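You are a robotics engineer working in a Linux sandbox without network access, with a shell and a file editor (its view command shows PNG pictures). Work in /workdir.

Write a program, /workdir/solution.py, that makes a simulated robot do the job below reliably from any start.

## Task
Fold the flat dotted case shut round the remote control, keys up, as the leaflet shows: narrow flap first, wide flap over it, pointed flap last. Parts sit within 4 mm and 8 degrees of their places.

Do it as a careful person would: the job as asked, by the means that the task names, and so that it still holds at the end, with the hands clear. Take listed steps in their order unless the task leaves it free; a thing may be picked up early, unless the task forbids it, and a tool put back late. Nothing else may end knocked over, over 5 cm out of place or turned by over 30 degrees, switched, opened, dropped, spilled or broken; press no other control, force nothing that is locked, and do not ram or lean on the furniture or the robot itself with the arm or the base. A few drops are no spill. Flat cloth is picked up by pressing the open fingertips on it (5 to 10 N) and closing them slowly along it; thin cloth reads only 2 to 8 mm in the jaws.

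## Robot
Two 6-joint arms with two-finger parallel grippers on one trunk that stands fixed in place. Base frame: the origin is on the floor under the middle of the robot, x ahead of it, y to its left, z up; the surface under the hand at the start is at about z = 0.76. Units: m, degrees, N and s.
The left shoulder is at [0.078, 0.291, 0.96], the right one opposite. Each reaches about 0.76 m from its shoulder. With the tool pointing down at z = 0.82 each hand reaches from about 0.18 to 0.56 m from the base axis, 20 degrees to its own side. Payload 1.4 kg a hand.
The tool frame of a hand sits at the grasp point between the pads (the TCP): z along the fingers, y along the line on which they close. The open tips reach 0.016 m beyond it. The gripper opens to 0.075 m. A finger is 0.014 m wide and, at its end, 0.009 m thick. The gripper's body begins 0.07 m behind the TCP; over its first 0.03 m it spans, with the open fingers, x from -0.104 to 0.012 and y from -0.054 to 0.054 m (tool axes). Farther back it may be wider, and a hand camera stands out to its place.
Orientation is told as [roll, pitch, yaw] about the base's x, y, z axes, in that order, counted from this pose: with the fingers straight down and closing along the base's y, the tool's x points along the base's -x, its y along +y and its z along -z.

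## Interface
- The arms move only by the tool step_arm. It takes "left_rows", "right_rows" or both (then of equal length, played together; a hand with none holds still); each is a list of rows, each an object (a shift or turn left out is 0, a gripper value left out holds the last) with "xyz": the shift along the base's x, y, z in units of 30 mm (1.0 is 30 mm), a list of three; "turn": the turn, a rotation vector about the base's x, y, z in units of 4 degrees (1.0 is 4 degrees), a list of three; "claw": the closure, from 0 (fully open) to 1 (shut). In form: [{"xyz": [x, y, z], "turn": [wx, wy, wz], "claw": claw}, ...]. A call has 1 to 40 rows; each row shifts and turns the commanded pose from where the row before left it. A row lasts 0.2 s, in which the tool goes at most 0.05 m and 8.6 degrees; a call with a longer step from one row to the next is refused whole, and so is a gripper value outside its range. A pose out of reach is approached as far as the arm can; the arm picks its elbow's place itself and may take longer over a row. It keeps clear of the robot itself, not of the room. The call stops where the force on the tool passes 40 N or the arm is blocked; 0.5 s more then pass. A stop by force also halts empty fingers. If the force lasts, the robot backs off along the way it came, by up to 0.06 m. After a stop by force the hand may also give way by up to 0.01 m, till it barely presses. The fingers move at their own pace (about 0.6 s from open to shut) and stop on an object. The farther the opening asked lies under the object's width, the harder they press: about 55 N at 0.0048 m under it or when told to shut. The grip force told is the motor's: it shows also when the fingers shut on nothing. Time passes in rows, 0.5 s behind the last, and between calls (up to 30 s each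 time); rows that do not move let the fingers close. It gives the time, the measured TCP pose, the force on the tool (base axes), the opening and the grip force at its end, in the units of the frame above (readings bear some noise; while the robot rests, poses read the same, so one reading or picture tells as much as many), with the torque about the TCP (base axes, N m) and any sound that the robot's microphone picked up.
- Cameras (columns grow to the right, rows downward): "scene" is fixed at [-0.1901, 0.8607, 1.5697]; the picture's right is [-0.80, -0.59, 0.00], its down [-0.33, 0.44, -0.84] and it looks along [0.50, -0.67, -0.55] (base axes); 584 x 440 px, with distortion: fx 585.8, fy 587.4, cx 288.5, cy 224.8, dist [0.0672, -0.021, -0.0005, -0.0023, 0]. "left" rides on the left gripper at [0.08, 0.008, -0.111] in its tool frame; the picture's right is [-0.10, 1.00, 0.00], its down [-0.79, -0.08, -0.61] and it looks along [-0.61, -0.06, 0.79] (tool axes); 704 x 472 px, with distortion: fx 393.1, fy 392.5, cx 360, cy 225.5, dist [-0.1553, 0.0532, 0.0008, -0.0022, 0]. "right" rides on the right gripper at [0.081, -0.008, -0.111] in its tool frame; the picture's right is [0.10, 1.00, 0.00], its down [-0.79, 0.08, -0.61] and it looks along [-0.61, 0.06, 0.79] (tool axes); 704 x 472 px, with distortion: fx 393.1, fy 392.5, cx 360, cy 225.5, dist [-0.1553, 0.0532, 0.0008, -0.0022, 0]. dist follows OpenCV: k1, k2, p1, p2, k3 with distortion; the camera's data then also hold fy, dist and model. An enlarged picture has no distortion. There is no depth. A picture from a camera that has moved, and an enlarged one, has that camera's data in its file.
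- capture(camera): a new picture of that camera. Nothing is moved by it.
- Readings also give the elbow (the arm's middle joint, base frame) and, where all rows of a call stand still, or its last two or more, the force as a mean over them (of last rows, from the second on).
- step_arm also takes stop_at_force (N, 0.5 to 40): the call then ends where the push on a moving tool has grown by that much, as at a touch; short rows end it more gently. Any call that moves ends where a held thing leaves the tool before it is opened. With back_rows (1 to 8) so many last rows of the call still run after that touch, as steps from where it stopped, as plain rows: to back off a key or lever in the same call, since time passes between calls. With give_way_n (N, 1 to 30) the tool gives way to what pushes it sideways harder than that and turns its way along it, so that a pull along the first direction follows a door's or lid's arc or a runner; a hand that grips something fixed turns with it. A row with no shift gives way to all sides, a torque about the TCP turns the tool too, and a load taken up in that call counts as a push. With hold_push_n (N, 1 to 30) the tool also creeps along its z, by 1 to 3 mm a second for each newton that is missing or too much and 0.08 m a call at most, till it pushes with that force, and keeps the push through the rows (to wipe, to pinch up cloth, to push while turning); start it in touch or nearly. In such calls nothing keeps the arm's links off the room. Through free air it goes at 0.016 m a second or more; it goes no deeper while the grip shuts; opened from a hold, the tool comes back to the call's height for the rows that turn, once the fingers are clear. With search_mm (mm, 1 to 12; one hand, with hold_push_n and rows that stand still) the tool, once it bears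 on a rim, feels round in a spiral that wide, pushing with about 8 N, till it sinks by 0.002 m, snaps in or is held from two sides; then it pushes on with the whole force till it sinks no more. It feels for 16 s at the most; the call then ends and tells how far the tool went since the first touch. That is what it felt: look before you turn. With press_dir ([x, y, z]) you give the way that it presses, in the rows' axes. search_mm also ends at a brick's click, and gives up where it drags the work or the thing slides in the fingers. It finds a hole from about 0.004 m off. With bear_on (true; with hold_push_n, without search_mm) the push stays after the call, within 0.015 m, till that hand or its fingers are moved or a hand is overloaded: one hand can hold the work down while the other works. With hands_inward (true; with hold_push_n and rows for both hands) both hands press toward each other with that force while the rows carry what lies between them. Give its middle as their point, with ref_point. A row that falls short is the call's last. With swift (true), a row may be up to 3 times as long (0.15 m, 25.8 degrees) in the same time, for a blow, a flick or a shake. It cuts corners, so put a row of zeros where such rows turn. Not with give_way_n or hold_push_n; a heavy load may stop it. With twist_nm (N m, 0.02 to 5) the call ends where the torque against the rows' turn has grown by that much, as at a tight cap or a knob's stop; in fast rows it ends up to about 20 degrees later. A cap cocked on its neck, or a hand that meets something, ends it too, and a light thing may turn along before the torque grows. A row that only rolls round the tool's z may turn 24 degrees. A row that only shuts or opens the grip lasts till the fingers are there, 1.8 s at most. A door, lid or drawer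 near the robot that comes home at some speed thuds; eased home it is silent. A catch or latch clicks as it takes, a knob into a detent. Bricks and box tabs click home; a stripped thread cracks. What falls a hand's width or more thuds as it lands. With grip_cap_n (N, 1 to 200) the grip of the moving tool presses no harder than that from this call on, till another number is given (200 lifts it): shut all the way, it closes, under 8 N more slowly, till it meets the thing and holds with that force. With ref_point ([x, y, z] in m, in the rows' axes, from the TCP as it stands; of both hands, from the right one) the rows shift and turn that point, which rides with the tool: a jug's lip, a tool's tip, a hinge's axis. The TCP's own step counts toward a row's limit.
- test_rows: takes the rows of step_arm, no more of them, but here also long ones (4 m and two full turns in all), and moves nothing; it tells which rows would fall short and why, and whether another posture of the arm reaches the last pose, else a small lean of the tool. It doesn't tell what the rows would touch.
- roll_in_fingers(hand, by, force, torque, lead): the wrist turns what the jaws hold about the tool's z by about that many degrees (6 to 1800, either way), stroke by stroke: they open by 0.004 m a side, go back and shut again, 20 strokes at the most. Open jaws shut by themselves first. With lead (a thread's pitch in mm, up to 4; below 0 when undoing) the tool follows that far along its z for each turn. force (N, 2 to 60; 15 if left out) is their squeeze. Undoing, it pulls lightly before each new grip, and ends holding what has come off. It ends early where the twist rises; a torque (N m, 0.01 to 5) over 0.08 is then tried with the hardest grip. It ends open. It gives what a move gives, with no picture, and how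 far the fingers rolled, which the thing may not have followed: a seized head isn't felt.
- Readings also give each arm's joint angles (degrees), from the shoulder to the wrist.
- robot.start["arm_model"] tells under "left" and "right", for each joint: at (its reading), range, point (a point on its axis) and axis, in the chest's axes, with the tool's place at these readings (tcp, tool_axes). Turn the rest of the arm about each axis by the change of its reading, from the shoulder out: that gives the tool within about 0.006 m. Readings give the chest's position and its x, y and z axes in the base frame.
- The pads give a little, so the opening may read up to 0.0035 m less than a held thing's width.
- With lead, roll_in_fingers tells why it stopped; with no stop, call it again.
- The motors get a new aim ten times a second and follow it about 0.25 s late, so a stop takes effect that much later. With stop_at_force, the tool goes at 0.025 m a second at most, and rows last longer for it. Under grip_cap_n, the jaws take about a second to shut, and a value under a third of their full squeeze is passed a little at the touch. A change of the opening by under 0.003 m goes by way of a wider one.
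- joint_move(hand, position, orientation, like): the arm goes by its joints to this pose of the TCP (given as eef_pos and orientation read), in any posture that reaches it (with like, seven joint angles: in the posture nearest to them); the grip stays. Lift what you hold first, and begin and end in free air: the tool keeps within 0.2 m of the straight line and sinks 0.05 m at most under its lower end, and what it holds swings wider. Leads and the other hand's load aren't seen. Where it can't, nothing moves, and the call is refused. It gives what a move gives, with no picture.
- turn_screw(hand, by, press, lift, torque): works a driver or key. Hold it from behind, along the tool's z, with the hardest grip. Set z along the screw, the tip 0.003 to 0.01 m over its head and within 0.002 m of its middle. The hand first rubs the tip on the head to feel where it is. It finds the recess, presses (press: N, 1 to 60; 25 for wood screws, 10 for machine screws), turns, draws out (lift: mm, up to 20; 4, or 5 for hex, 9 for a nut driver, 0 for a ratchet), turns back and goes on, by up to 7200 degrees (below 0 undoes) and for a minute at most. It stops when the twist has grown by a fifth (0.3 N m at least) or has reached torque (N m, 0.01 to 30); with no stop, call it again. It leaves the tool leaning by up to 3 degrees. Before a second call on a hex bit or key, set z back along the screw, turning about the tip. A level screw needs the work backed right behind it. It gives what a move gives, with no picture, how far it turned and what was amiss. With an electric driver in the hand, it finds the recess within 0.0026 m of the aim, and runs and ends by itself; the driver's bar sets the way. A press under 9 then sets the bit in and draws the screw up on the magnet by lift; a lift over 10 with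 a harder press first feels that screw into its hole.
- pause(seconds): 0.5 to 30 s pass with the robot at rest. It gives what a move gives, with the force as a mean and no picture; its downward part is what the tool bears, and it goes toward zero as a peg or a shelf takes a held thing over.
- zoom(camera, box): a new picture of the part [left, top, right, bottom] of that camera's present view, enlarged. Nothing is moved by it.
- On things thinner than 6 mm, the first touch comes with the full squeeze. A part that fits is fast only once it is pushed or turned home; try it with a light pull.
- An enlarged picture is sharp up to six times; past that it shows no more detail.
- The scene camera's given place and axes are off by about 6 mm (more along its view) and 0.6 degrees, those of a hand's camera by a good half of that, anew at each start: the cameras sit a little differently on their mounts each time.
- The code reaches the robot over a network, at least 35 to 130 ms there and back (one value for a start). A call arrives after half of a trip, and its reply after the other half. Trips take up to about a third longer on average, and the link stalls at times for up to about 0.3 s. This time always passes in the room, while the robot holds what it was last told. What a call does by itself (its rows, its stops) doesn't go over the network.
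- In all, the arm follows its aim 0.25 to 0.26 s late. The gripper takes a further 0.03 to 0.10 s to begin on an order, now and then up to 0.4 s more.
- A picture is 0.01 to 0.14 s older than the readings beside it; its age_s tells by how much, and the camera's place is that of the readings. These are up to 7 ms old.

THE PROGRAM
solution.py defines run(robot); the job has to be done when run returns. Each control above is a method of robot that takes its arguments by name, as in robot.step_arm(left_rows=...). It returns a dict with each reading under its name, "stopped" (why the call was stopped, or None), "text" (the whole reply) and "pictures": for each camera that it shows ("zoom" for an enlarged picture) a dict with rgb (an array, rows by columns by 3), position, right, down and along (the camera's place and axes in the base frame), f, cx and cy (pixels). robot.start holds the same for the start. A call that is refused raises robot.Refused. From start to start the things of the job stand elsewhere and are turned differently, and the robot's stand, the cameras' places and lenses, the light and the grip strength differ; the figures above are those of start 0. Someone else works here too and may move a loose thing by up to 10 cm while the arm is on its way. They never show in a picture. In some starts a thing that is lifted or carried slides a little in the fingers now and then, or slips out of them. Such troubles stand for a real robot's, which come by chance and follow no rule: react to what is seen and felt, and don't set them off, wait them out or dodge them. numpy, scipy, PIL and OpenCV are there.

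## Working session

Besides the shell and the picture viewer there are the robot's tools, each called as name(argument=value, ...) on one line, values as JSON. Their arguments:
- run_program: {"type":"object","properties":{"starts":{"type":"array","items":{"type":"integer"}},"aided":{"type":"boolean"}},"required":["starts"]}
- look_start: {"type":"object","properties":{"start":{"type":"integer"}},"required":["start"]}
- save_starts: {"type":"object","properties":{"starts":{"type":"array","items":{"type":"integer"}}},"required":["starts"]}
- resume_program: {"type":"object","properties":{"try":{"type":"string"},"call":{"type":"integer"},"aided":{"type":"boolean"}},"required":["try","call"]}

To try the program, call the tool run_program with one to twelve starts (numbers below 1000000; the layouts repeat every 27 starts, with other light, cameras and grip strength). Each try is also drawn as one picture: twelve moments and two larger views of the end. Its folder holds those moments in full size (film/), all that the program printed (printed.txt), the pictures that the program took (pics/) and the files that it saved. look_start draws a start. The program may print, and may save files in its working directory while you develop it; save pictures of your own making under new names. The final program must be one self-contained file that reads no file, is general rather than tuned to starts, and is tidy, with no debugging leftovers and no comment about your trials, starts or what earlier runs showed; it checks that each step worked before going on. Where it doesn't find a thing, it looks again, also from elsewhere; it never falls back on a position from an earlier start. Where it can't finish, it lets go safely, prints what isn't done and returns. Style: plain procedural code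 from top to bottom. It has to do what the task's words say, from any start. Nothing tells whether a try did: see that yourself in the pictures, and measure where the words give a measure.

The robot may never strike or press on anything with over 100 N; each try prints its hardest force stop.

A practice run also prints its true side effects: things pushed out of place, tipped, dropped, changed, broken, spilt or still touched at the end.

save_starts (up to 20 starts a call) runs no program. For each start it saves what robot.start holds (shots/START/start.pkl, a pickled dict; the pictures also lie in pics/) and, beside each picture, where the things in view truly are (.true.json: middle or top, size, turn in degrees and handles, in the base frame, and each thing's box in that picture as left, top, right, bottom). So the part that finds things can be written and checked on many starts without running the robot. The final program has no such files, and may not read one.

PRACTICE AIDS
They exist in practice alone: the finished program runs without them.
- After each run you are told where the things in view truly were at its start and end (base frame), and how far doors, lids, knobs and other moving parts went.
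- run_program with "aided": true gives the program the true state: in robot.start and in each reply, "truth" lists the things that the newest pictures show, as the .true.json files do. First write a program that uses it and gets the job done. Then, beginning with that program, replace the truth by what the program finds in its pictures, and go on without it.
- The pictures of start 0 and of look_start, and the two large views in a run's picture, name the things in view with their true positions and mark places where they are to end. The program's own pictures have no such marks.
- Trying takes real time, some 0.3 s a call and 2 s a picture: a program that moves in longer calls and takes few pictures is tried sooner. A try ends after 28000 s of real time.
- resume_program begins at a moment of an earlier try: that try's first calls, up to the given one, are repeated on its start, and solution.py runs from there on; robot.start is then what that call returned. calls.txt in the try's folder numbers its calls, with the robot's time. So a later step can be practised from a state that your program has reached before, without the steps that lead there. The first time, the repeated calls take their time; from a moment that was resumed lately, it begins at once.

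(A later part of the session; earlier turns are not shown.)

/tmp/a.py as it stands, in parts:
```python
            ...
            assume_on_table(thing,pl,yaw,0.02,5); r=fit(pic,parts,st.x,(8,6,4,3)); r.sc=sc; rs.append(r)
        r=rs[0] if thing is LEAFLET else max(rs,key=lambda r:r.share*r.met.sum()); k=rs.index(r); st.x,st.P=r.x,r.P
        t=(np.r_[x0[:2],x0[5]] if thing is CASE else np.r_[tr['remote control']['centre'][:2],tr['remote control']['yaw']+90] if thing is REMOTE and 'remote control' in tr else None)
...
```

```bash
cd /workdir; cat src/p3_motion.py src/p4_plan.py
```

```text
# ---------------------------------------------------------------- moving

def start_up(robot):
    st.robot, st.reply = robot, robot.start
    st.x, st.P = np.zeros(len(STEP)), np.eye(len(STEP))
    st.present, st.carried, st.remote_in, st.arm = list(PANELS), [], False, {}
    assume(CREASES, 13.5, [4, 1.5, 4, 1.5, 1.5, 2, 1.5])
    assume(MOUNT["scene"], 0, [0.005, 0.005, 0.009, 0.5, 0.5, 0.5])
    for hand in SIDE:
        assume(MOUNT[hand], 0, [0.0022, 0.0022, 0.004, 0.25, 0.25, 0.25])
        assume(OFFSET[hand], 0, [1.8, 2.2, 2.2, 2.8, 1.8, 2.0])
        assume(SAG[hand], [0, 0.03, 0.03, 0.6, 0.4, 0], [0.01, 0.08, 0.08, 0.35, 0.6, 0.3])
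        st.arm[hand] = SimpleNamespace(lead=np.array([-JOINT_PLAY, JOINT_PLAY]), way=np.zeros(6, int), finger_fits=0,
                                       command=forward(hand, read_joints(hand, st.reply)))


def joints_now(hand):
    q = read_joints(hand, st.reply)
    return q + joint_error(hand, q, st.x)


def tool_now(hand):
    return forward(hand, joints_now(hand))


def opening_now(hand):
    return st.reply[hand + "_grip_width"]


def play_rows(hand, rows, **options):
    """Send the rows. False where the arm stopped short of their end."""
    for first in range(0, len(rows), 40):
        st.reply = st.robot.step_arm(**{hand + "_rows": rows[first:first + 40]}, **options)
        if st.reply["stopped"] or "out of reach" in st.reply["text"]:
            st.arm[hand].command = forward(hand, read_joints(hand, st.reply))
            return False
    return True


def rows_to(hand, q):
    """Rows that take the commanded pose to these joint readings."""
    arm = st.arm[hand]
    p, R = forward(hand, q)
    shift, turn = p - arm.command[0], spin_between(arm.command[1], R)
    n = int(max(norm(shift) / 0.045, norm(turn) / 8)) + 1
    arm.command = p, R
    return [{"xyz": list(shift / n / 0.03), "turn": list(turn / n / 4)} for _ in range(n)]


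def reading_for(hand, q):
    return q - joint_error(hand, q - joint_error(hand, q, st.x), st.x)


def follow(hand, path, free=True, opening=None, **options):
    """Run through these true joint angles, leading each joint by its friction in the way that it turns."""
    arm, rows, each = st.arm[hand], [], np.arange(6)
    before = start = read_joints(hand, st.reply)
    for q in path:
        q = reading_for(hand, q)
        way = np.where(abs(q - before) > 0.02, q > before, arm.way)
        if ((way != arm.way) & (abs(q - before) > 0.12)).any() and len(path) > 1:
            rows += rows_to(hand, before + arm.lead[way, each])
        rows += rows_to(hand, q + arm.lead[way, each])
        arm.way, before = way, q
    if opening is not None:
        rows[0]["claw"] = claw_for(opening)
    done = play_rows(hand, rows + [{}], **options)
    if done and free:
        miss = (read_joints(hand, st.reply) - before) * (abs(before - start) > 1)
        arm.lead[arm.way, each] -= 0.25 * miss.clip(-0.5, 0.5)
        arm.lead = arm.lead.clip([-JOINT_PLAY - 0.7, JOINT_PLAY - 0.7], [-JOINT_PLAY + 0.7, JOINT_PLAY + 0.7])
    return done


def between(start, end, step, turn):
    vector = spin_between(start[1], end[1])
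    n = int(max(norm(end[0] - start[0]) / step, norm(vector) / turn)) + 1
    return [(start[0] + (end[0] - start[0]) * k / n, spin(vector * k / n) @ start[1]) for k in range(1, n + 1)]


def glide(hand, poses, step=0.012, turn=5, **options):
    """Move the tool through these poses on straight lines."""
    poses = [tool_now(hand)] + list(poses)
    path = [inverse(hand, *pose) for a, b in zip(poses, poses[1:]) for pose in between(a, b, step, turn)]
    if any(q is None for q in path):
        raise Trouble("a move is out of reach")
    return follow(hand, path, **options)


def settle(hand, pose, within=0.0013):
    """Nudge the joints that are off until the tool is at the pose."""
    arm, goal = st.arm[hand], reading_for(hand, inverse(hand, *pose))
    for _ in range(3):
        if norm(tool_now(hand)[0] - pose[0]) < within:
            break
        miss = goal - read_joints(hand, st.reply)
        nudge = np.sign(miss) * (abs(miss) > 0.1) * 0.7 * (arm.lead[1] - arm.lead[0]) / 2
        play_rows(hand, rows_to(hand, goal + arm.lead.mean(0) + nudge) + [{}])


def claw_for(opening):
    return float(np.clip(1 - opening / MAX_OPENING, 0, 1))


def set_jaws(hand, opening, force=200):
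    play_rows(hand, [{"claw": claw_for(opening)}] * (5 if force < 200 else 2), grip_cap_n=force)


def swing(hand, q, opening=None):
    """Go to these joint angles on a straight line in joint space."""
    start = joints_now(hand)
    n = int(max(abs(q - start).max() / 7, norm(forward(hand, q)[0] - forward(hand, start)[0]) / 0.035)) + 1
    return follow(hand, [start + (q - start) * k / n for k in range(1, n + 1)], opening=opening)


def take_picture(name):
    if name in SIDE:
        doubt(OFFSET[name], [0.03, 0.03, 0.04, 0.08, 0.08, 0.08])
    return picture_from(name, st.robot.capture(camera=name)["pictures"][name], st.reply)


# ---------------------------------------------------------------- keeping clear

HAND_BALLS = np.array([(x, y, z, 0.004) for x, y, z in product((-0.1, -0.045, 0.008), (-0.05, 0, 0.05), (-0.074, -0.096))]
                      + [(0.088, 0, -0.121, 0.03), (0.05, 0, -0.105, 0.015), (-0.044, 0, -0.13, 0.04),
                         (-0.044, 0, -0.166, 0.045)])
FINGER_BALLS = np.array([(0.005, 0.001, 0.014, 0.002), (-0.006, 0.001, 0.014, 0.002), (0.003, 0.003, -0.014, 0.004),
                         (-0.026, 0.003, -0.014, 0.004), (0.002, 0.012, -0.04, 0.006), (-0.04, 0.012, -0.04, 0.006)])
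CHEST_X = 0.15
PARKED = {hand: inverse(hand, np.array([0.24, 0.39 * s, 1.0]), DOWNWARD) for hand, s in SIDE.items()}


def other(hand):
    return "left" if hand == "right" else "right"


def arm_balls(hand, q, opening):
    """Centres and radii of balls that cover the fingers, the hand and the forearm, in that order."""
    p, R, joints, _ = chain(hand, q)
    fingers = FINGER_BALLS + [0, opening / 2, 0, 0]
    balls = np.vstack([fingers, fingers * [1, -1, 1, 1], HAND_BALLS])
    forearm = np.linspace(joints[3], joints[2], 5)
    return np.vstack([p + balls[:, :3] @ R.T, forearm]), np.r_[balls[:, 3], [0.045] * 5]


def gap_to(part, pose, points):
    planes = SOLIDS[part].planes
    return ((points - pose[1]) @ pose[0] @ planes[:, :3].T + planes[:, 3]).max(1)


PARKED_BALLS = {hand: arm_balls(hand, PARKED[hand], MAX_OPENING) for hand in SIDE}


def clearance(hand, q, opening=MAX_OPENING, obstacles=()):
    """The least gap to the table, the robot, the leaflet and the given solids. The fingers may go down to the table."""
    centres, radii = arm_balls(hand, q, opening)
    body, arm = slice(2 * len(FINGER_BALLS), None), -5
    idle, idle_radii = PARKED_BALLS[other(hand)]
    gaps = [(centres[:, 2] - radii)[body].min() - TABLE_Z, (centres[:, 0] - radii)[:arm].min() - CHEST_X,
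            (norm(centres[:, None] - idle, axis=2) - radii[:, None] - idle_radii).min() - 0.02]
    if LEAFLET_BODY in st.present:
        gaps.append((gap_to(LEAFLET_BODY, pose_of(LEAFLET)[::-1], centres) - radii).min() - 0.005)
    return min(gaps + [(gap_to(part, pose, centres) - radii).min() for part, pose in obstacles])


def ease(hand, poses, opening=MAX_OPENING):
    """How comfortably the arm takes these poses: 1 or more is ample, under 0 is impossible."""
    least = 9.0
    for pose in poses:
        q = inverse(hand, *pose)
        if q is None:
            return -9.0
        read = q - st.x[OFFSET[hand]]
        least = min(least, (np.minimum(read - JOINT_LOW, JOINT_HIGH - read).min() - 6) / 15)
        if least < 0:
            break
        least = min(least, clearance(hand, q, opening) / 0.02)
    return least


def best_plan(plans, what):
    """Of plans with hand, poses, opening and cost, the one that is comfortable and cheap."""
    best, best_worth = None, -9
    for plan in sorted(plans, key=lambda plan: plan.cost):
        if 1 - plan.cost <= best_worth:
            break
        plan.ease = ease(plan.hand, plan.poses, plan.opening)
        if plan.ease > 0 and min(plan.ease, 1) - plan.cost > best_worth:
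            best, best_worth = plan, min(plan.ease, 1) - plan.cost
    if best is None and what:
        raise Trouble("no hand can reach to " + what)
    return best


def raised(q, by):
    return np.clip(q + np.array([0, -by, 0.3 * by, 0.7 * by, 0, 0]), JOINT_LOW + 4, JOINT_HIGH - 10)


def route_to(hand, goal):
    start, poses = joints_now(hand), frames(st.x)
    obstacles = [(part, poses[part]) for part in st.present if part != LEAFLET_BODY and part not in st.carried]
    opening = opening_now(hand)
    gap = lambda q: min(clearance(hand, q, opening, obstacles), forward(hand, q)[0][2] - TIP - TABLE_Z)
    enough = min(0.025, gap(start) - 0.002, gap(goal) - 0.002)
    routes = [[goal]] + [[raised(start, by), raised(goal, by), goal] for by in (10, 20)]
    routes += [[raised(start, 15), np.r_[q[0], PARKED[hand][1:4], q[4:]], raised(goal, 15), goal] for q in (start, goal)]
    return max(routes, key=lambda route: min([enough] + [gap(q) for a, b in zip([start] + route, route)
                                                         for q in np.linspace(a, b, 12)]))


def park(hand):
    if abs(joints_now(hand) - PARKED[hand]).max() > 6:
        for q in route_to(hand, PARKED[hand]):
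            swing(hand, q)


def travel(hand, pose, opening=None):
    """Bring the hand to a pose in free air, the other hand being out of the way."""
    park(other(hand))
    for q in route_to(hand, inverse(hand, *pose)):
        if not swing(hand, q, opening):
            raise Trouble("the %s arm was stopped on its way" % hand)


def Plan(hand, poses, opening=MAX_OPENING, cost=0.0, **more):
    return SimpleNamespace(hand=hand, poses=poses, opening=opening, cost=cost, **more)


def effort(hand, pose):
    q = inverse(hand, *pose)
    return 9 if q is None else abs(q - joints_now(hand)).max() / 400


# ---------------------------------------------------------------- looking

CAMERA_AT = np.array([0.08, 0, -0.111])


def view_poses(target, distance, yaws=range(-180, 180, 20), pitches=(0, -20, -40)):
    """Tool poses from which the hand's camera has the target just above the fingertips."""
    for yaw, pitch in product(yaws, pitches):
        R = euler([0, pitch, yaw]) @ DOWNWARD
        yield target - R @ (CAMERA_AT + distance * np.array([-0.46, 0, 0.888])), R


def view(hand, target, distance=0.27, unlike=()):
    """Go to look at the target, if possible from another side than in the poses to be unlike."""
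    plans = [Plan(hand, [pose], cost=effort(hand, pose) + (1 + pose[1][2, 2]) + abs(scale - 1)
                  + sum(max(0, 1 - norm(spin_between(pose[1], seen[1])) / 60) for seen in unlike))
             for scale in (1, 1.2) for pose in view_poses(target, distance * scale)]
    pose = best_plan(plans, "look").poses[0]
    travel(hand, pose, MAX_OPENING)
    return pose


def adopt(result):
    st.x, st.P = result.x, result.P


def look(name, parts=None):
    pic = take_picture(name)
    if name in SIDE and pic.opening > 0.07 and st.arm[name].finger_fits < 3:
        st.arm[name].finger_fits += fit_fingers(pic)
    result = fit(pic, parts or [part for part in st.present if part != LEAFLET_BODY], st.x)
    if result.share > 0.6:
        adopt(result)
    return result


def case_middle():
    return st.x[CASE[:3]] + UP * 0.015


def jostled(metres=0.004, degrees=2.0):
    """The case has been touched, so it may have shifted and its creases may have given a little."""
    doubt(CASE[PLANAR], [metres, metres, degrees])
    doubt(CREASES, [4, 2, 4, 2, 1, 2, 1])
    if st.remote_in:
        doubt(REMOTE[PLANAR], [metres, metres, degrees])
```

```bash
cd /workdir; cat src/p5_steps.py src/p6_main.py; cat dev/exp.py dev/hook.py dev/ld.py dev/build.py; cat dev/L dev/C
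```

```text
# ---------------------------------------------------------------- folding

def outward_of(panel):
    parent, turn, _ = HINGE[panel]
    return spin(UP * (st.x[CASE[5]] + turn))[:, 0] if parent == BASE else outward_of(parent)


def elevation_of(panel):
    parent = HINGE[panel][0]
    return st.x[crease(panel)] + (0 if parent == BASE else st.x[crease(parent)])


def tool_along(outward, elevation, flip, pitch):
    """Tool axes with the fingers coming in from that elevation and closing across the crease."""
    z, x = -ray_at(outward, elevation), flip * np.cross(UP, outward)
    return np.c_[x, np.cross(z, x), z] @ spin(Y * pitch)


def tip_pose(point, outward, elevation, flip, pitch, aside=0.0):
    """The tool pose that has the leading corner of the fingertips at the point, shifted across the jaws by aside."""
    R = tool_along(outward, elevation, flip, pitch)
    corner = R @ [0.0049 if pitch < 0 else -0.0075, 0, TIP]
    return point - (corner - R[:, 0] * 0 - np.cross(UP, outward) * (corner @ np.cross(UP, outward))) - ray_at(outward, elevation - 90) * aside, R


def grips(pitches=(0, -12, 12, -24, 24)):
    return product(SIDE, (1, -1), pitches)


def scoop_plans(panel, lean=62, upto=62, opening=0.024):
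    out, hinge, start = outward_of(panel), frames(st.x)[panel][1], elevation_of(panel)
    rim = lambda angle: hinge + ray_at(out, angle) * LENGTH[panel] + ray_at(out, angle - 90) * SKIN
    under = np.clip((rim(start)[2] - TABLE_Z - 0.003) / np.sin(np.radians(lean)), 0.003, 0.012)
    tip = lambda angle, push: rim(angle) - ray_at(out, lean) * under - out * push
    points = [tip(start, -0.018) + UP * 0.05, tip(start, -0.018), tip(start, -0.004), tip(start, 0.001)]
    points += [tip(angle, 0.002) for angle in np.linspace(start, upto, 7)[1:]]
    points += [points[-1] + out * 0.006 + UP * 0.002, points[-1] + out * 0.01 + ray_at(out, lean) * 0.035]
    for hand, flip, pitch in grips():
        poses = [tip_pose(point, out, lean, flip, pitch, opening / 2) for point in points]
        yield Plan(hand, poses, opening, abs(pitch) / 60 + effort(hand, poses[0]))


def scoop(panel, **how):
    plan = best_plan(scoop_plans(panel, **how), "lift the " + NAME[panel])
    hand = plan.hand
    travel(hand, plan.poses[0], plan.opening)
    look(hand)
    plan = min((p for p in scoop_plans(panel, **how) if p.hand == hand), key=lambda p: norm(spin_between(p.poses[0][1], plan.poses[0][1])))
    glide(hand, plan.poses[1:3])
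    settle(hand, plan.poses[2])
    glide(hand, plan.poses[3:-2], step=0.004, free=False)
    glide(hand, plan.poses[-2:], step=0.008)
    jostled()
    st.x[crease(panel)] += how.get("upto", 62) - elevation_of(panel)
    doubt(crease(panel), 15)
    return hand


def strokes(side, lean, side_to, lean_to, low=62, high=112):
    """Corners of a path of side angle and flap elevation on which only one of the two creases turns at a time."""
    half = np.clip(side + high - lean, side, side_to)
    return [(side, lean), (half, lean + half - side), (half, max(low, lean_to - side_to + half)),
            (side_to, max(low + side_to - half, lean_to))]


def carry_plans(flap, side_to, lean_to, overlap=0.018, opening=0.018):
    side = HINGE[flap][0]
    out, hinge = outward_of(flap), frames(st.x)[side][1]
    held = lambda a, lean, back=0.0: hinge + ray_at(out, a) * LENGTH[side] + ray_at(out, lean) * (LENGTH[flap] - overlap + back)
    corners = np.array(strokes(st.x[crease(side)], elevation_of(flap), side_to, lean_to))
    stages = [(held(*corners[0], 0.045), corners[0, 1]), (held(*corners[0]), corners[0, 1])]
    stages += [(held(a, lean) + UP * np.interp(a, (40, 65), (0.002, 0)), lean) for start, end in zip(corners, corners[1:])
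               for a, lean in np.linspace(start, end, int(abs(end - start).max() / 10 + 1.99))[1:]]
    stages.append((held(*corners[-1], 0.04), corners[-1, 1]))
    for hand, flip, pitch in grips():
        poses = [tip_pose(point, out, lean, flip, pitch) for point, lean in stages]
        yield Plan(hand, poses, opening, abs(pitch) / 60 + effort(hand, poses[0]))


def carry(flap, side_to, lean_to):
    plan = best_plan(carry_plans(flap, side_to, lean_to), "raise the " + NAME[flap])
    hand = plan.hand
    travel(hand, plan.poses[0], plan.opening)
    glide(hand, plan.poses[1:2], step=0.008)
    settle(hand, plan.poses[1])
    set_jaws(hand, 0, 10)
    glide(hand, plan.poses[2:-1], step=0.004, turn=3, free=False)
    set_jaws(hand, 0.014)
    glide(hand, plan.poses[-1:], step=0.008)
    jostled()
    st.x[[crease(HINGE[flap][0]), crease(flap)]] = side_to, lean_to - side_to
    doubt([crease(HINGE[flap][0]), crease(flap)], 10)
    return hand


TIP_CORNERS = np.array([(a, b, TIP) for a in (0.0049, -0.0075) for b in (0.003, -0.003)])
FINGER_CORNERS = np.array([(a, b, -0.014) for a in (0.007, -0.0295) for b in (0.0065, -0.0065)])


def push_plans(panel, end, under, bite=0.002, turns=(0, 1, -1), last=0.0):
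    """Ways of turning a panel to that elevation with the shut fingers, their tips staying under its rim by so much."""
    out, hinge, start = outward_of(panel), frames(st.x)[panel][1], elevation_of(panel)
    along = np.cross(UP, out)
    for turn, lean, pitch in product(turns, (-10, 0, 10, 20, 30), (0, -15, 15, -30, 30)):
        R = spin(along * lean) @ spin(out * pitch) @ spin(UP * (heading(out) + 90 * turn)) @ DOWNWARD
        tips, above = TIP_CORNERS @ R.T, FINGER_CORNERS @ R.T
        front = tips[(tips @ out).argmin()]
        edge = above[(above @ out).argmin()] - front
        face = np.degrees(np.arctan2(edge[2], edge @ out))
        if face > max(start - 5, 95):
            continue

        def touch(angle, gap):
            normal = ray_at(out, max(angle, face) - 90)
            point = hinge + ray_at(out, angle) * LENGTH[panel] + ray_at(out, angle - 90) * SKIN
            p = point - ray_at(out, max(angle, face)) * under - front + along * ((front - tips.mean(0)) @ along)
            p += normal * (gap - ((tips - front) @ normal).min())
            return p + UP * max(0, TABLE_Z + 0.0007 - p[2] - tips[:, 2].min())

        angles = np.linspace(start, end, int((end - start) / 10) + 2)
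        points = [touch(start, 0.012) + UP * 0.05, touch(start, 0.012), touch(start, 0.005)]
        points += [touch(angle, -gap) for angle, gap in zip(angles, np.interp(angles, (start, start + 15, end), (0, bite, last)))]
        points += [touch(end, 0.008), touch(end, 0.012) + UP * 0.04]
        for hand in SIDE:
            poses = [(point, R) for point in points]
            yield Plan(hand, poses, 0.0, abs(pitch) / 60 + abs(face - (80 if start < 80 else 90)) / 60 + effort(hand, poses[0]))


def push(panel, end, under, **how):
    plan = best_plan(push_plans(panel, end, under, **how), "fold the " + NAME[panel])
    hand = plan.hand
    travel(hand, plan.poses[0], 0.0)
    look(hand)
    plan = min((p for p in push_plans(panel, end, under, **how) if p.hand == hand), key=lambda p: norm(spin_between(p.poses[0][1], plan.poses[0][1])))
    glide(hand, plan.poses[1:3], step=0.008)
    settle(hand, plan.poses[2])
    glide(hand, plan.poses[3:-2], step=0.004, free=False)
    glide(hand, plan.poses[-2:], step=0.008)
    jostled()
    st.x[crease(panel)] += end - elevation_of(panel)
    doubt(crease(panel), 10)
    return hand


def squeeze_plans():
    across = pose_of(CASE)[1][:, 1]
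    bulge = [0.027 + LENGTH[side] * max(0, np.cos(np.radians(st.x[crease(side)]))) for side in (WIDE_SIDE, NARROW_SIDE)]
    middle = st.x[CASE[:3]] + across * (bulge[0] - bulge[1]) / 2
    for hand, flip, pitch in grips():
        poses = [tip_pose(middle + UP * height, across, 90, flip, pitch) for height in (0.11, 0.045, 0.008, 0.11)]
        yield Plan(hand, poses, MAX_OPENING, abs(pitch) / 60 + effort(hand, poses[0]))


def squeeze():
    plan = best_plan(squeeze_plans(), "squeeze the sides")
    hand = plan.hand
    travel(hand, plan.poses[0], MAX_OPENING)
    glide(hand, plan.poses[1:2], step=0.008)
    settle(hand, plan.poses[1])
    glide(hand, plan.poses[2:3], step=0.005, free=False)
    set_jaws(hand, 0, 10)
    set_jaws(hand, MAX_OPENING)
    glide(hand, plan.poses[3:])
    jostled()
    st.x[[crease(NARROW_SIDE), crease(WIDE_SIDE)]] = 90
    return hand
def run(robot):
    start_up(robot)
def true_start(spy):
    tr=spy.truth; x0=spy.case()
    assume_on_table(CASE,x0[:2],x0[5],0.01,2)
    r=tr['remote control']; assume_on_table(REMOTE,r['centre'],r['yaw']+90,0.01,2); st.present.append(REMOTE_BODY)
    if 'leaflet' in tr:
        l=tr['leaflet']; assume_on_table(LEAFLET,l['centre'],l['yaw']+90,0.005,1); st.present.append(LEAFLET_BODY)
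    else: spy.log('no leaflet')
def acquire(hand,thing,layers,parts):
    pic=take_picture(hand); st.arm[hand].finger_fits+=fit_fingers(pic); starts=[]
    for sc,pl,yaw in sweep(pic,layers(pic),st.x[thing[:2]],0.06,st.x[thing[5]]+np.arange(-15,16,3)):
        x=st.x.copy(); x[thing[:2]]=pl; x[thing[5]]=yaw; starts.append(x)
    r=max((fit(pic,parts,x) for x in starts),key=lambda r:r.met.sum()); st.robot.log('acquire',hand,round(r.share,2),r.met.sum())
    if r.share>0.5: adopt(r)
def calibrate(hand):
    seen=[view(hand,case_middle(),0.33)]; acquire(hand,CASE,case_layers,PANELS)
    for d in(0.25,0.25,0.3):
        seen.append(view(hand,case_middle(),d,seen)); look(hand,PANELS)
def down(yaw,pitch,toward): return spin(np.cross(UP,toward)*-pitch)@spin(UP*yaw)@DOWNWARD
def drag(goal,gyaw):
    plans=[]
    c0,y0=st.x[:3].copy(),st.x[5]
    for hand,end,flip,pitch in product(SIDE,(1,-1),(0,180),(0,-15,15,-30,30)):
        poses=[]
        for k,dz in((0,0.06),(0,0),(0,0.001),(.33,0.001),(.66,0.001),(1,0.001),(1,0.06)):
            yaw=y0+wrap(gyaw-y0)*k; c=c0+(np.r_[goal,c0[2]]-c0)*k; u=spin(UP*yaw)[:,0]
            poses.append(tip_pose(c+u*end*0.11+UP*(0.001+dz),np.cross(UP,u),90,1 if flip else -1,pitch))
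        plans.append(Plan(hand,poses,cost=abs(pitch)/60+(end>0)*0.2))
    p=best_plan(plans,'drag'); h=p.hand
    travel(h,p.poses[0],MAX_OPENING); glide(h,p.poses[1:2],step=0.008); settle(h,p.poses[1]); set_jaws(h,0,20)
    glide(h,p.poses[2:-1],step=0.008,turn=3); set_jaws(h,MAX_OPENING); glide(h,p.poses[-1:])
    st.x[:2]=goal; st.x[5]=gyaw; jostled(); view(h,case_middle()); look(h,PANELS)
def put_remote():
    h='right'; seen=[]
    for i in range(3):
        seen.append(view(h,st.x[REMOTE[:3]],0.24,seen)); acquire(h,REMOTE,remote_layers,[REMOTE_BODY])
    plans=[]
    for f1,f2,pitch in product((1,-1),(1,-1),range(-45,46,15)):
        a=lambda dz:tip_pose(st.x[REMOTE[:3]]+UP*(0.003+dz),pose_of(REMOTE)[1][:,1],90,f1,pitch)
        b=lambda dz:tip_pose(st.x[CASE[:3]]+UP*(0.0062+dz),pose_of(CASE)[1][:,1],90,f2,pitch)
        plans.append(Plan(h,[a(.06),a(0),a(.07),b(.07),b(0.012),b(0),b(.06)],cost=abs(pitch)/60,same=f1==f2))
    p=best_plan(plans,'remote')
    travel(h,p.poses[0],MAX_OPENING); look(h); glide(h,p.poses[1:2],step=0.008); settle(h,p.poses[1]); set_jaws(h,0,25)
    glide(h,p.poses[2:3]); st.carried=[REMOTE_BODY]; travel(h,p.poses[3]); glide(h,p.poses[4:5],step=0.008); settle(h,p.poses[4])
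    assume(REMOTE,np.r_[st.x[:3]+UP*0.0152,0,0,st.x[5]],[.004,.004,.003,2,3,2]); look(h)
    e=(st.x[:3]-st.x[REMOTE[:3]])*[1,1,0]; T=spin(UP*wrap(st.x[5]-st.x[REMOTE[5]]))
    t=(p.poses[5][0]+e,T@p.poses[5][1]); glide(h,[(t[0]+UP*0.004,t[1])],step=0.004); settle(h,(t[0]+UP*0.004,t[1])); glide(h,[t],step=0.003,free=False)
    set_jaws(h,0.056); glide(h,[(t[0]+UP*0.06,t[1])]); st.carried=[]; st.remote_in=True
    assume(REMOTE,np.r_[st.x[:3]+UP*0.0031,0,0,st.x[5]],[.002,.002,.0003,.2,.2,1]); jostled(0.001,0.5)
    view(h,case_middle()); look(h)
def see(h): view(h,case_middle()); return look(h)
def save_state(name='state'):
    pickle.dump({a:b for a,b in vars(st).items() if a not in('robot',)},open(f'/workdir/dev/{name}.pkl','wb')); st.robot.log('saved',name,'at call',st.robot.n)
def load_state(spy,name='state'):
    vars(st).update(pickle.load(open(f'/workdir/dev/{name}.pkl','rb'))); st.robot=spy
def sync(h):
    assume(CREASES,st.robot.angles(),[2]*7); jostled(0.003,1); r=see(h)
    if r.share<0.75: view(h,case_middle(),0.27,[tool_now(h)]); r=look(h)
    return r
import sys,pickle,time,traceback,copy; sys.path.insert(0,'/workdir/dev')
import numpy as np, build
np.set_printoptions(precision=1,suppress=True,linewidth=200)
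NAMES=['narrow side','narrow flap','wide side','wide flap','short end','head end','pointed flap']
class Spy:
    def __init__(s,r,g):
        s.r=r; s.g=g; s.start=r.start; s.Refused=r.Refused; s.n=0; s.truth={}; s.f=open('log.txt','w'); s.note(r.start); s.verbose=0; s.t0=time.time()
    def log(s,*a): print(*a,file=s.f,flush=True)
    def note(s,r):
        for t in r.get('truth',[]) or []: s.truth[t['name']]=t
    def angles(s): return np.array([s.truth.get('remote case '+n,{}).get('now',np.nan) for n in NAMES])
    def case(s):
        import data; return data.true_x(s.truth)
    def state(s):
        if 'red dotted remote case' not in s.truth: return ''
        t=s.truth['red dotted remote case']; x=s.case(); r=s.truth.get('remote control',{})
        return 'T '+' '.join(f'{a:.0f}' for a in s.angles())+f" c {x[0]*1000:.0f},{x[1]*1000:.0f},{t['centre'][2]*1000:.0f},{x[5]:.0f},t{t['tilt']} r {x[13]*1000:.0f},{x[14]*1000:.0f},{x[15]*1000:.0f},{(x[18]+90)%180-90:.0f},t{r.get('tilt')}"
    def __getattr__(s,k):
        def call(**kw):
            r=getattr(s.r,k)(**kw); s.n+=1; s.note(r)
            ex=[l for l in r['text'].split('\n') if not l.startswith(('time_s','left_','right_','chest')) and 'joints allow' not in l and l.strip()]
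            if ex and k=='step_arm' or r.get('stopped'): s.log(f'  #{s.n} !',r.get('stopped'),ex)
            if s.verbose and k=='step_arm':
                h='left' if 'left_rows' in kw else 'right'; s.log(f'  #{s.n}',h[0],len(kw[h+'_rows']),s.state(),'F',np.array(r[h+'_force']).round(),f"w {r[h+'_grip_width']*1000:.1f}")
            if k in('capture','zoom'):
                st=s.g['st']; pickle.dump(dict(name=kw['camera'],pic=list(r['pictures'].values())[0],reply={a:b for a,b in st.reply.items() if a not in('pictures','truth')},st={a:copy.deepcopy(b) for a,b in vars(st).items() if a not in('robot','reply','pics','pic')},truth=dict(s.truth)),open(f'p{s.n:03d}.pkl','wb'))
            return r
        return call
    def est(s):
        st=s.g['st']; x=st.x; R=s.g['euler'](x[3:6]); rel=(x[13:16]-x[:3])@R*1000
        return 'E '+' '.join(f'{a:.0f}' for a in x[6:13])+f' c {x[0]*1000:.0f},{x[1]*1000:.0f},{x[5]:.0f} r {rel[0]:.1f},{rel[1]:.1f},{rel[2]:.1f},{(x[18]-x[5]+180)%360-180:.1f}'
def install(g,robot,names=()):
    spy=Spy(robot,g)
    def wrapf(n,f):
        def w(*a,**k):
            if n!='look': spy.log(f'#{spy.n} > {n}',*[b for b in a if isinstance(b,(str,int,float))],k if k else '')
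            r=f(*a,**k)
            if n=='look': spy.log(f'#{spy.n} look {a[0][0]}',f'{r.share:.2f} n{r.met.sum():.0f}' if hasattr(r,'share') else r,spy.est(),'|',spy.state())
            return r
        return w
    for n in('look',)+tuple(names): g[n]=wrapf(n,g[n])
    bp=g['best_plan']
    def best_plan(plans,what):
        p=bp(plans,what)
        if p and what and what!='look': spy.log(f'   plan {what}: {p.hand} ease {p.ease:.2f} cost {p.cost:.2f} q',g['inverse'](p.hand,*p.poses[0]).round())
        return p
    g['best_plan']=best_plan
    return spy
import sys,pickle,glob; sys.path.insert(0,'/workdir/dev')
import build,data; from mont import mont
build.load(globals())
np.set_printoptions(precision=1,suppress=True,linewidth=200)
def load(f):
    d=pickle.load(open(f,'rb')); vars(st).update(d['st']); st.reply=d['reply']
    pic=picture_from(d['name'],d['pic'],d['reply']); pic.raw=d['pic']['rgb']; pic.truth=d['truth']
    pic.angles=np.array([d['truth'].get('remote case '+n,{}).get('now',np.nan) for n in NAME[1:]])
    return pic
def classes(pic):
    col=np.array([[200,90,0],[200,200,255],[0,0,220],[90,90,90.]])
    return ((pic.likeness@col)*(0.3+0.7*pic.clear[...,None])).astype(np.uint8)
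def overlay(pic,r,im=None):
    im=pic.raw[...,::-1].copy() if im is None else im
    if hasattr(r,'edges'):
        uv=project(pic,camera_pose(pic,r.x),placed(frames(r.x),r.edges.owner,r.edges.local))
        for p,h in zip(uv,r.hits): cv2.circle(im,tuple(int(v) for v in p.round()),1 if h else 2,(0,255,0) if h else (0,255,255),-1)
    return im
import json,table
class FakeRobot:
    def __init__(s,n): s.start=pickle.load(open(f'/workdir/shots/{n}/start.pkl','rb'))
def shot(n,name='scene'):
    r=FakeRobot(n); start_up(r); pic=picture_from(name,r.start['pictures'][name],r.start); pic.raw=r.start['pictures'][name]['rgb']; pic.truth=table.truth(n); return pic
def wire(pic,x,parts,im,col=(0,255,0),s=1):
    poses=frames(x)
    for part in parts:
        P=SOLIDS[part].points; uv=project(pic,camera_pose(pic,x),placed(poses,np.full(len(P),part),P))
        for p in uv: cv2.circle(im,tuple(int(v) for v in (p*s).round()),1,col,-1)
    return im
import glob
def source(): return ''.join(open(f).read() for f in sorted(glob.glob('/workdir/src/p*.py')))
def load(g): exec(compile(source(),'/workdir/dev/all.py','exec'),g); open('/workdir/dev/all.py','w').write(source())
if __name__=='__main__': open('/workdir/solution.py','w').write(source())
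#!/bin/bash
d=$(ls -d /workdir/runs/* | tail -1); [ -n "$1" ] && d=$(ls -d /workdir/runs/$1* | tail -1); echo $d; cat $d/log.txt
#!/usr/bin/env python3
# compact log: drop move lines whose true state did not change
import sys,subprocess,re
t=subprocess.run(['/workdir/dev/L']+sys.argv[1:2],capture_output=True,text=True).stdout
last=None
for l in t.split('\n'):
    m=re.match(r'  #(\d+) ([lr]) (\d+) (T.*) F (.*)',l)
    if m:
        if m.group(4)==last: continue
        last=m.group(4)
    print(l.split(' | ')[0] if ' look ' in l and len(sys.argv)<3 else l)
```

```bash
cd /workdir; sed -i 's/k=rs.index(r)/k=[id(q) for q in rs].index(id(r))/' /tmp/a.py; python3 /tmp/a.py; cat dev/data.py dev/table.py dev/mont.py
```

```text
 0 | k0 sc 2.01/1.48 sh 0.45 n39  | k0 sc 1.33/0.99 sh 0.79 n149 err [-5.4  6. ] 1 | k3 sc 0.63/0.70 sh 0.48 n15 err [-155.9 -130.4] 37 3.0s
 1 | k0 sc 1.89/0.92 sh 0.45 n38  | k0 sc 1.58/1.20 sh 0.96 n223 err [1.7 3.4] 1 | k0 sc 1.16/0.81 sh 0.98 n42 err [3.5 5.5] 0 2.9s
 2 | k0 sc 1.87/0.85 sh 0.45 n36  | k0 sc 1.29/1.12 sh 0.72 n141 err [1.7 1.2] -0 | k0 sc 1.10/0.82 sh 1.00 n27 err [2.2 0.9] 0 2.4s
 3 | k0 sc 1.83/0.86 sh 0.48 n42  | k0 sc 1.46/1.16 sh 0.87 n184 err [8.3 3.8] -0 | k0 sc 1.12/0.70 sh 0.98 n52 err [9.9 7.8] 0 2.8s
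 4 | k0 sc 2.32/1.61 sh 0.52 n32  | k0 sc 1.70/1.24 sh 0.89 n220 err [ 1.6 -3.2] 1 | k1 sc 0.76/0.76 sh 0.31 n16 err [-53.9  50.8] 10 2.9s
 5 | k0 sc 2.19/1.58 sh 0.58 n40  | k0 sc 1.68/1.38 sh 0.81 n195 err [-15.4   5.1] -0 | k0 sc 0.90/0.81 sh 0.26 n7 err [-59.6 127.5] 62 2.4s
 6 | k0 sc 1.98/1.30 sh 0.34 n20  | k0 sc 1.51/1.15 sh 0.78 n166 err [ 4.6 22.6] 0 | k0 sc 0.68/0.64 sh 1.00 n27 err [ 2. 31.] 1 2.4s
 7 | k0 sc 2.31/1.36 sh 0.74 n43  | k0 sc 1.94/1.52 sh 0.78 n191 err [ 3.9 11.5] 1 | k0 sc 0.88/0.77 sh 0.83 n29 err [ 4.4 18.5] 1 3.0s
 8 | k0 sc 2.19/1.29 sh 0.40 n33  | k0 sc 1.58/1.16 sh 0.83 n198 err [-5.8 11.4] -1 | k3 sc 0.77/0.79 sh 0.27 n14 err [-247.1  184.6] -61 2.9s
 9 | k0 sc 2.23/1.20 sh 0.54 n30  | k0 sc 1.82/1.25 sh 0.84 n194 err [13.8  0.4] 1 | k0 sc 1.06/0.80 sh 0.97 n28 err [18.4  0.9] 2 2.6s
10 | k0 sc 1.91/1.24 sh 0.54 n47  | k0 sc 1.45/1.15 sh 0.91 n191 err [-15.9   1. ] 0 | k3 sc 0.69/0.74 sh 0.58 n18 err [-209.6 -232.3] -75 2.8s
11 | k0 sc 2.29/1.56 sh 0.68 n49  | k0 sc 1.02/0.83 sh 0.87 n116 err [-8.5 -7.9] -1 | k0 sc 0.87/0.68 sh 0.00 n0 err [-268. -196.] -25 2.5s
12 | k0 sc 2.03/1.32 sh 0.40 n33  | k0 sc 1.41/1.19 sh 0.93 n208 err [ -5.7 -11.8] -1 | k1 sc 0.97/0.97 sh 0.40 n14 err [-237.5   39. ] 58 2.3s
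13 | k0 sc 2.19/1.44 sh 0.53 n42  | k0 sc 1.46/1.07 sh 0.79 n155 err [-3.6  7.5] 0 | k2 sc 0.51/0.52 sh 0.54 n7 err [-271.5  260.3] 19 2.9s
14 | k0 sc 2.24/1.50 sh 0.53 n34  | k0 sc 1.54/1.15 sh 0.92 n208 err [-6.3  2. ] 0 | k3 sc 0.88/0.95 sh 0.97 n35 err [-11.   11.2] 0 3.1s
15 | k0 sc 2.08/1.23 sh 0.43 n37  | k0 sc 1.85/1.40 sh 0.77 n192 err [10.8  5. ] 0 | k0 sc 0.87/0.68 sh 0.90 n44 err [13.6 10.2] -0 2.8s
16 | k0 sc 2.39/1.68 sh 0.62 n54  | k0 sc 1.64/1.33 sh 0.86 n206 err [ 3.3 -7.1] -0 | k1 sc 1.17/1.17 sh 1.00 n36 err [-1.6 -5.9] -0 2.8s
17 | k0 sc 2.24/1.70 sh 0.48 n42  | k0 sc 1.31/1.06 sh 0.70 n169 err [-11.7  -1.2] -0 | k1 sc 0.81/0.81 sh 0.28 n10 err [-164.   57.] 21 2.5s
18 | k0 sc 2.14/1.40 sh 0.50 n36  | k0 sc 1.06/0.94 sh 0.62 n127 err [1.8 4.7] -0 | k0 sc 0.78/0.72 sh 0.33 n7 err [-65.4 -19.4] -49 2.5s
19 | k0 sc 2.22/1.36 sh 0.51 n42  | k0 sc 1.80/1.37 sh 0.93 n229 err [-0.  -3.1] 0 | k0 sc 1.43/0.88 sh 0.87 n46 err [-2.3 -2.8] -0 3.0s
20 | k0 sc 2.33/1.91 sh 0.46 n37  | k0 sc 1.76/1.26 sh 0.88 n203 err [9.6 0.5] 0 | k2 sc 0.90/0.93 sh 0.23 n7 err [ -65.8 -177.8] 81 2.5s
21 | k0 sc 2.02/1.26 sh 0.43 n37  | k0 sc 1.56/1.24 sh 0.72 n158 err [-0.2 27.5] -1 | k0 sc 0.88/0.75 sh 1.00 n28 err [-0.6 33.3] 0 2.7s
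22 | k0 sc 2.30/1.40 sh 0.59 n51  | k0 sc 1.80/1.43 sh 0.78 n193 err [-10.9   1.9] -0 | k2 sc 0.54/0.56 sh 0.63 n22 err [-271.2 -171.5] 3 2.5s
23 | k0 sc 2.35/1.33 sh 0.45 n38  | k0 sc 1.89/1.45 sh 0.87 n215 err [17.3  3. ] 0 | k0 sc 0.56/0.48 sh 0.97 n38 err [16.5  6.7] -0 2.2s
24 | k0 sc 2.01/1.25 sh 0.45 n38  | k0 sc 1.65/1.25 sh 0.94 n215 err [-5.5  0.7] 0 | k0 sc 0.77/0.60 sh 0.96 n47 err [-1.2  2.9] 0 2.2s
25 | k0 sc 2.38/1.48 sh 0.70 n44  | k0 sc 1.82/1.49 sh 0.95 n261 err [17.1 -8. ] 0 | k0 sc 0.47/0.45 sh 0.98 n46 err [ 17.1 -11.1] -1 2.2s
26 | k0 sc 1.01/0.81 sh 0.54 n47  | k3 sc 0.87/1.14 sh 0.88 n164 err [-10.6  10.8] -0 | k0 sc 0.86/0.83 sh 0.00 n0 err [-64. 304.] 61 2.3s
27 | k0 sc 1.99/1.36 sh 0.58 n42  | k0 sc 1.49/1.08 sh 0.67 n131 err [-13.8   7.5] 0 | k1 sc 0.77/0.77 sh 0.50 n13 err [-259.1 -307.5] 50 2.8s
28 | k0 sc 1.99/1.10 sh 0.45 n39  | k0 sc 1.56/1.20 sh 0.89 n209 err [ 0.6 -2.2] 1 | k0 sc 0.75/0.69 sh 1.00 n38 err [2.6 1. ] 0 3.0s
29 | k0 sc 1.87/0.92 sh 0.43 n37  | k0 sc 1.52/1.19 sh 0.97 n222 err [-9.1 10.1] -0 | k0 sc 0.85/0.69 sh 0.98 n42 err [-9.3 13.1] -0 2.6s
30 | k0 sc 1.92/0.88 sh 0.46 n36  | k0 sc 1.51/1.19 sh 0.89 n209 err [ 4.  10.6] -1 | k0 sc 1.46/0.90 sh 1.00 n51 err [ 3.6 16.5] -0 2.1s
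31 | k0 sc 1.58/1.12 sh 0.27 n18  | k0 sc 1.07/0.82 sh 0.53 n163 err [15.7  0.9] 0 | k3 sc 0.76/0.88 sh 0.59 n17 err [  20.6 -279.9] -65 2.4s
32 | k0 sc 1.01/0.74 sh 0.34 n34  | k0 sc 0.94/0.78 sh 0.36 n63 err [-12.6  11.1] -0 | k2 sc 0.73/0.76 sh 0.51 n18 err [ -78.5 -123.7] -66 2.7s
33 | k0 sc 1.95/1.13 sh 0.33 n24  | k0 sc 1.43/1.17 sh 0.94 n214 err [ 6.5 -1.4] 1 | k1 sc 0.68/0.68 sh 0.88 n23 err [ 5.4 -0.7] -0 2.7s
34 | k0 sc 2.23/1.42 sh 0.42 n29  | k0 sc 1.96/1.42 sh 0.99 n247 err [0.1 3.5] 0 | k0 sc 0.94/0.81 sh 0.98 n43 err [-0.4  4.8] 1 2.7s
35 | k0 sc 2.24/1.21 sh 0.49 n42  | k0 sc 1.66/1.07 sh 0.76 n173 err [ 7.3 -2.4] 0 | k0 sc 0.86/0.74 sh 0.98 n52 err [9.  1.5] -0 2.4s
36 | k0 sc 2.14/1.41 sh 0.53 n33  | k0 sc 1.82/1.43 sh 0.90 n227 err [1.9 4.2] 1 | k2 sc 0.68/0.78 sh 0.94 n48 err [6.  8.2] 1 2.6s
37 | k0 sc 1.90/1.21 sh 0.46 n26  | k0 sc 1.55/1.14 sh 0.95 n210 err [-7.5 -2.7] -0 | k3 sc 0.78/0.80 sh 0.88 n23 err [-299.8 -237. ] -76 2.2s
38 | k0 sc 2.27/1.53 sh 0.47 n41  | k0 sc 1.16/0.82 sh 0.69 n143 err [4.3 3.3] -0 | k3 sc 0.70/0.86 sh 0.44 n7 err [172.8  96.6] 41 2.2s
39 | k0 sc 1.91/0.99 sh 0.45 n39  | k0 sc 1.40/1.18 sh 0.64 n125 err [ 7.1 -8.9] -1 | k1 sc 1.11/1.11 sh 0.41 n7 err [-180.     4.6] 75 2.5s
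import sys; sys.path.insert(0,'/workdir/dev')
from lib import *; import vis, glob
from mont import mont
NAMES=['narrow side','narrow flap','wide side','wide flap','short end','head end','pointed flap']
def true_x(tr):
    t=tr['red dotted remote case']; c=np.array(t['centre']); y=t['yaw']
    ys=[];
    for n,o in(('narrow flap',-90),('wide flap',90),('pointed flap',0),('head end',0),('short end',180),('narrow side',-90),('wide side',90)):
        if 'remote case '+n in tr:
            a=np.array(tr['remote case '+n]['pivot'])-c; ys.append((np.degrees(np.arctan2(a[1],a[0]))-o,np.linalg.norm(a)))
    ys.sort(key=lambda e:-e[1])
    if ys and abs(wrap(ys[0][0]-y))>90: y=wrap(y+180)
    x=np.zeros(19); x[:3]=c[0],c[1],0.76; x[5]=y
    x[6:13]=[tr.get('remote case '+n,{}).get('now',13.5) for n in NAMES]
    if 'remote control' in tr:
        r=tr['remote control']; x[13:16]=(np.array(r['centre'])-[0,0,0.0085]-x[:3])@rz(y); x[18]=wrap(r['yaw']+90-y)
    return x
def load(f):
    d=pickle.load(open(f,'rb')); h=d['cam']; pic=d['pic']
    if h in('left','right'):
        d['p']=np.array(d['last'][h+'_eef_pos']); d['R']=ori2R(d['last'][h+'_orientation']); d['q']=np.array(d['last'][h+'_joint angles'])[[0,1,3,4,5,6]]
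        pic['mask']=vis.gripper_mask(pic,d['p'],d['R'],d['last'][h+'_grip_width'])
    return d
import json,pickle,numpy as np,glob,sys
def truth(s):
    d={}
    for c in ['scene','left','right']:
        for t in json.load(open(f'/workdir/shots/{s}/pics/000_{c}.true.json'))['things']:
            d.setdefault(t['name'],t)
    return d
if __name__=='__main__':
  for s in range(40):
    d=truth(s); st=pickle.load(open(f'shots/{s}/start.pkl','rb'))
    cn=[k for k in d if k.endswith('remote case')]
    c=d[cn[0]] if cn else None
    r=d.get('remote control'); l=d.get('leaflet')
    def ang(n):
        if n not in d or c is None: return None
        v=np.array(d[n]['centre'])-c['centre']; return round(np.degrees(np.arctan2(v[1],v[0])))
    print(s,cn[0][:-12] if cn else None,c and (c['centre'],c['size']),'head',ang('remote case head end'),'wide',ang('remote case wide side'),'| R',r and (r['centre'][:2],r['size'],r['yaw']),'| L',l and (l['centre'][:2],l['yaw']),'|',st['left_eef_pos'],st['right_eef_pos'],np.round(st['pictures']['scene']['position'],2))
import sys,cv2,numpy as np
def mont(imgs,cols,w,labels=None):
    out=[]
    h=None
    for i,im in enumerate(imgs):
        if isinstance(im,str): im=cv2.imread(im)
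        if h is None: h=int(im.shape[0]*w/im.shape[1])
        s=min(w/im.shape[1],h/im.shape[0])
        im2=cv2.resize(im,None,fx=s,fy=s,interpolation=cv2.INTER_AREA if s<1 else cv2.INTER_CUBIC)
        c=np.zeros((h,w,3),np.uint8); c[:min(h,im2.shape[0]),:min(w,im2.shape[1])]=im2[:h,:w]
        if labels: cv2.putText(c,str(labels[i]),(4,16),0,0.55,(0,0,0),3);cv2.putText(c,str(labels[i]),(4,16),0,0.55,(0,255,255),1)
        out.append(c)
    while len(out)%cols: out.append(np.zeros_like(out[0]))
    return np.vstack([np.hstack(out[i:i+cols]) for i in range(0,len(out),cols)])
if __name__=='__main__':
    import os
    cv2.imwrite(sys.argv[1],mont(sys.argv[4:],int(sys.argv[2]),int(sys.argv[3]),[os.path.basename(f)[:-4] for f in sys.argv[4:]]))
```

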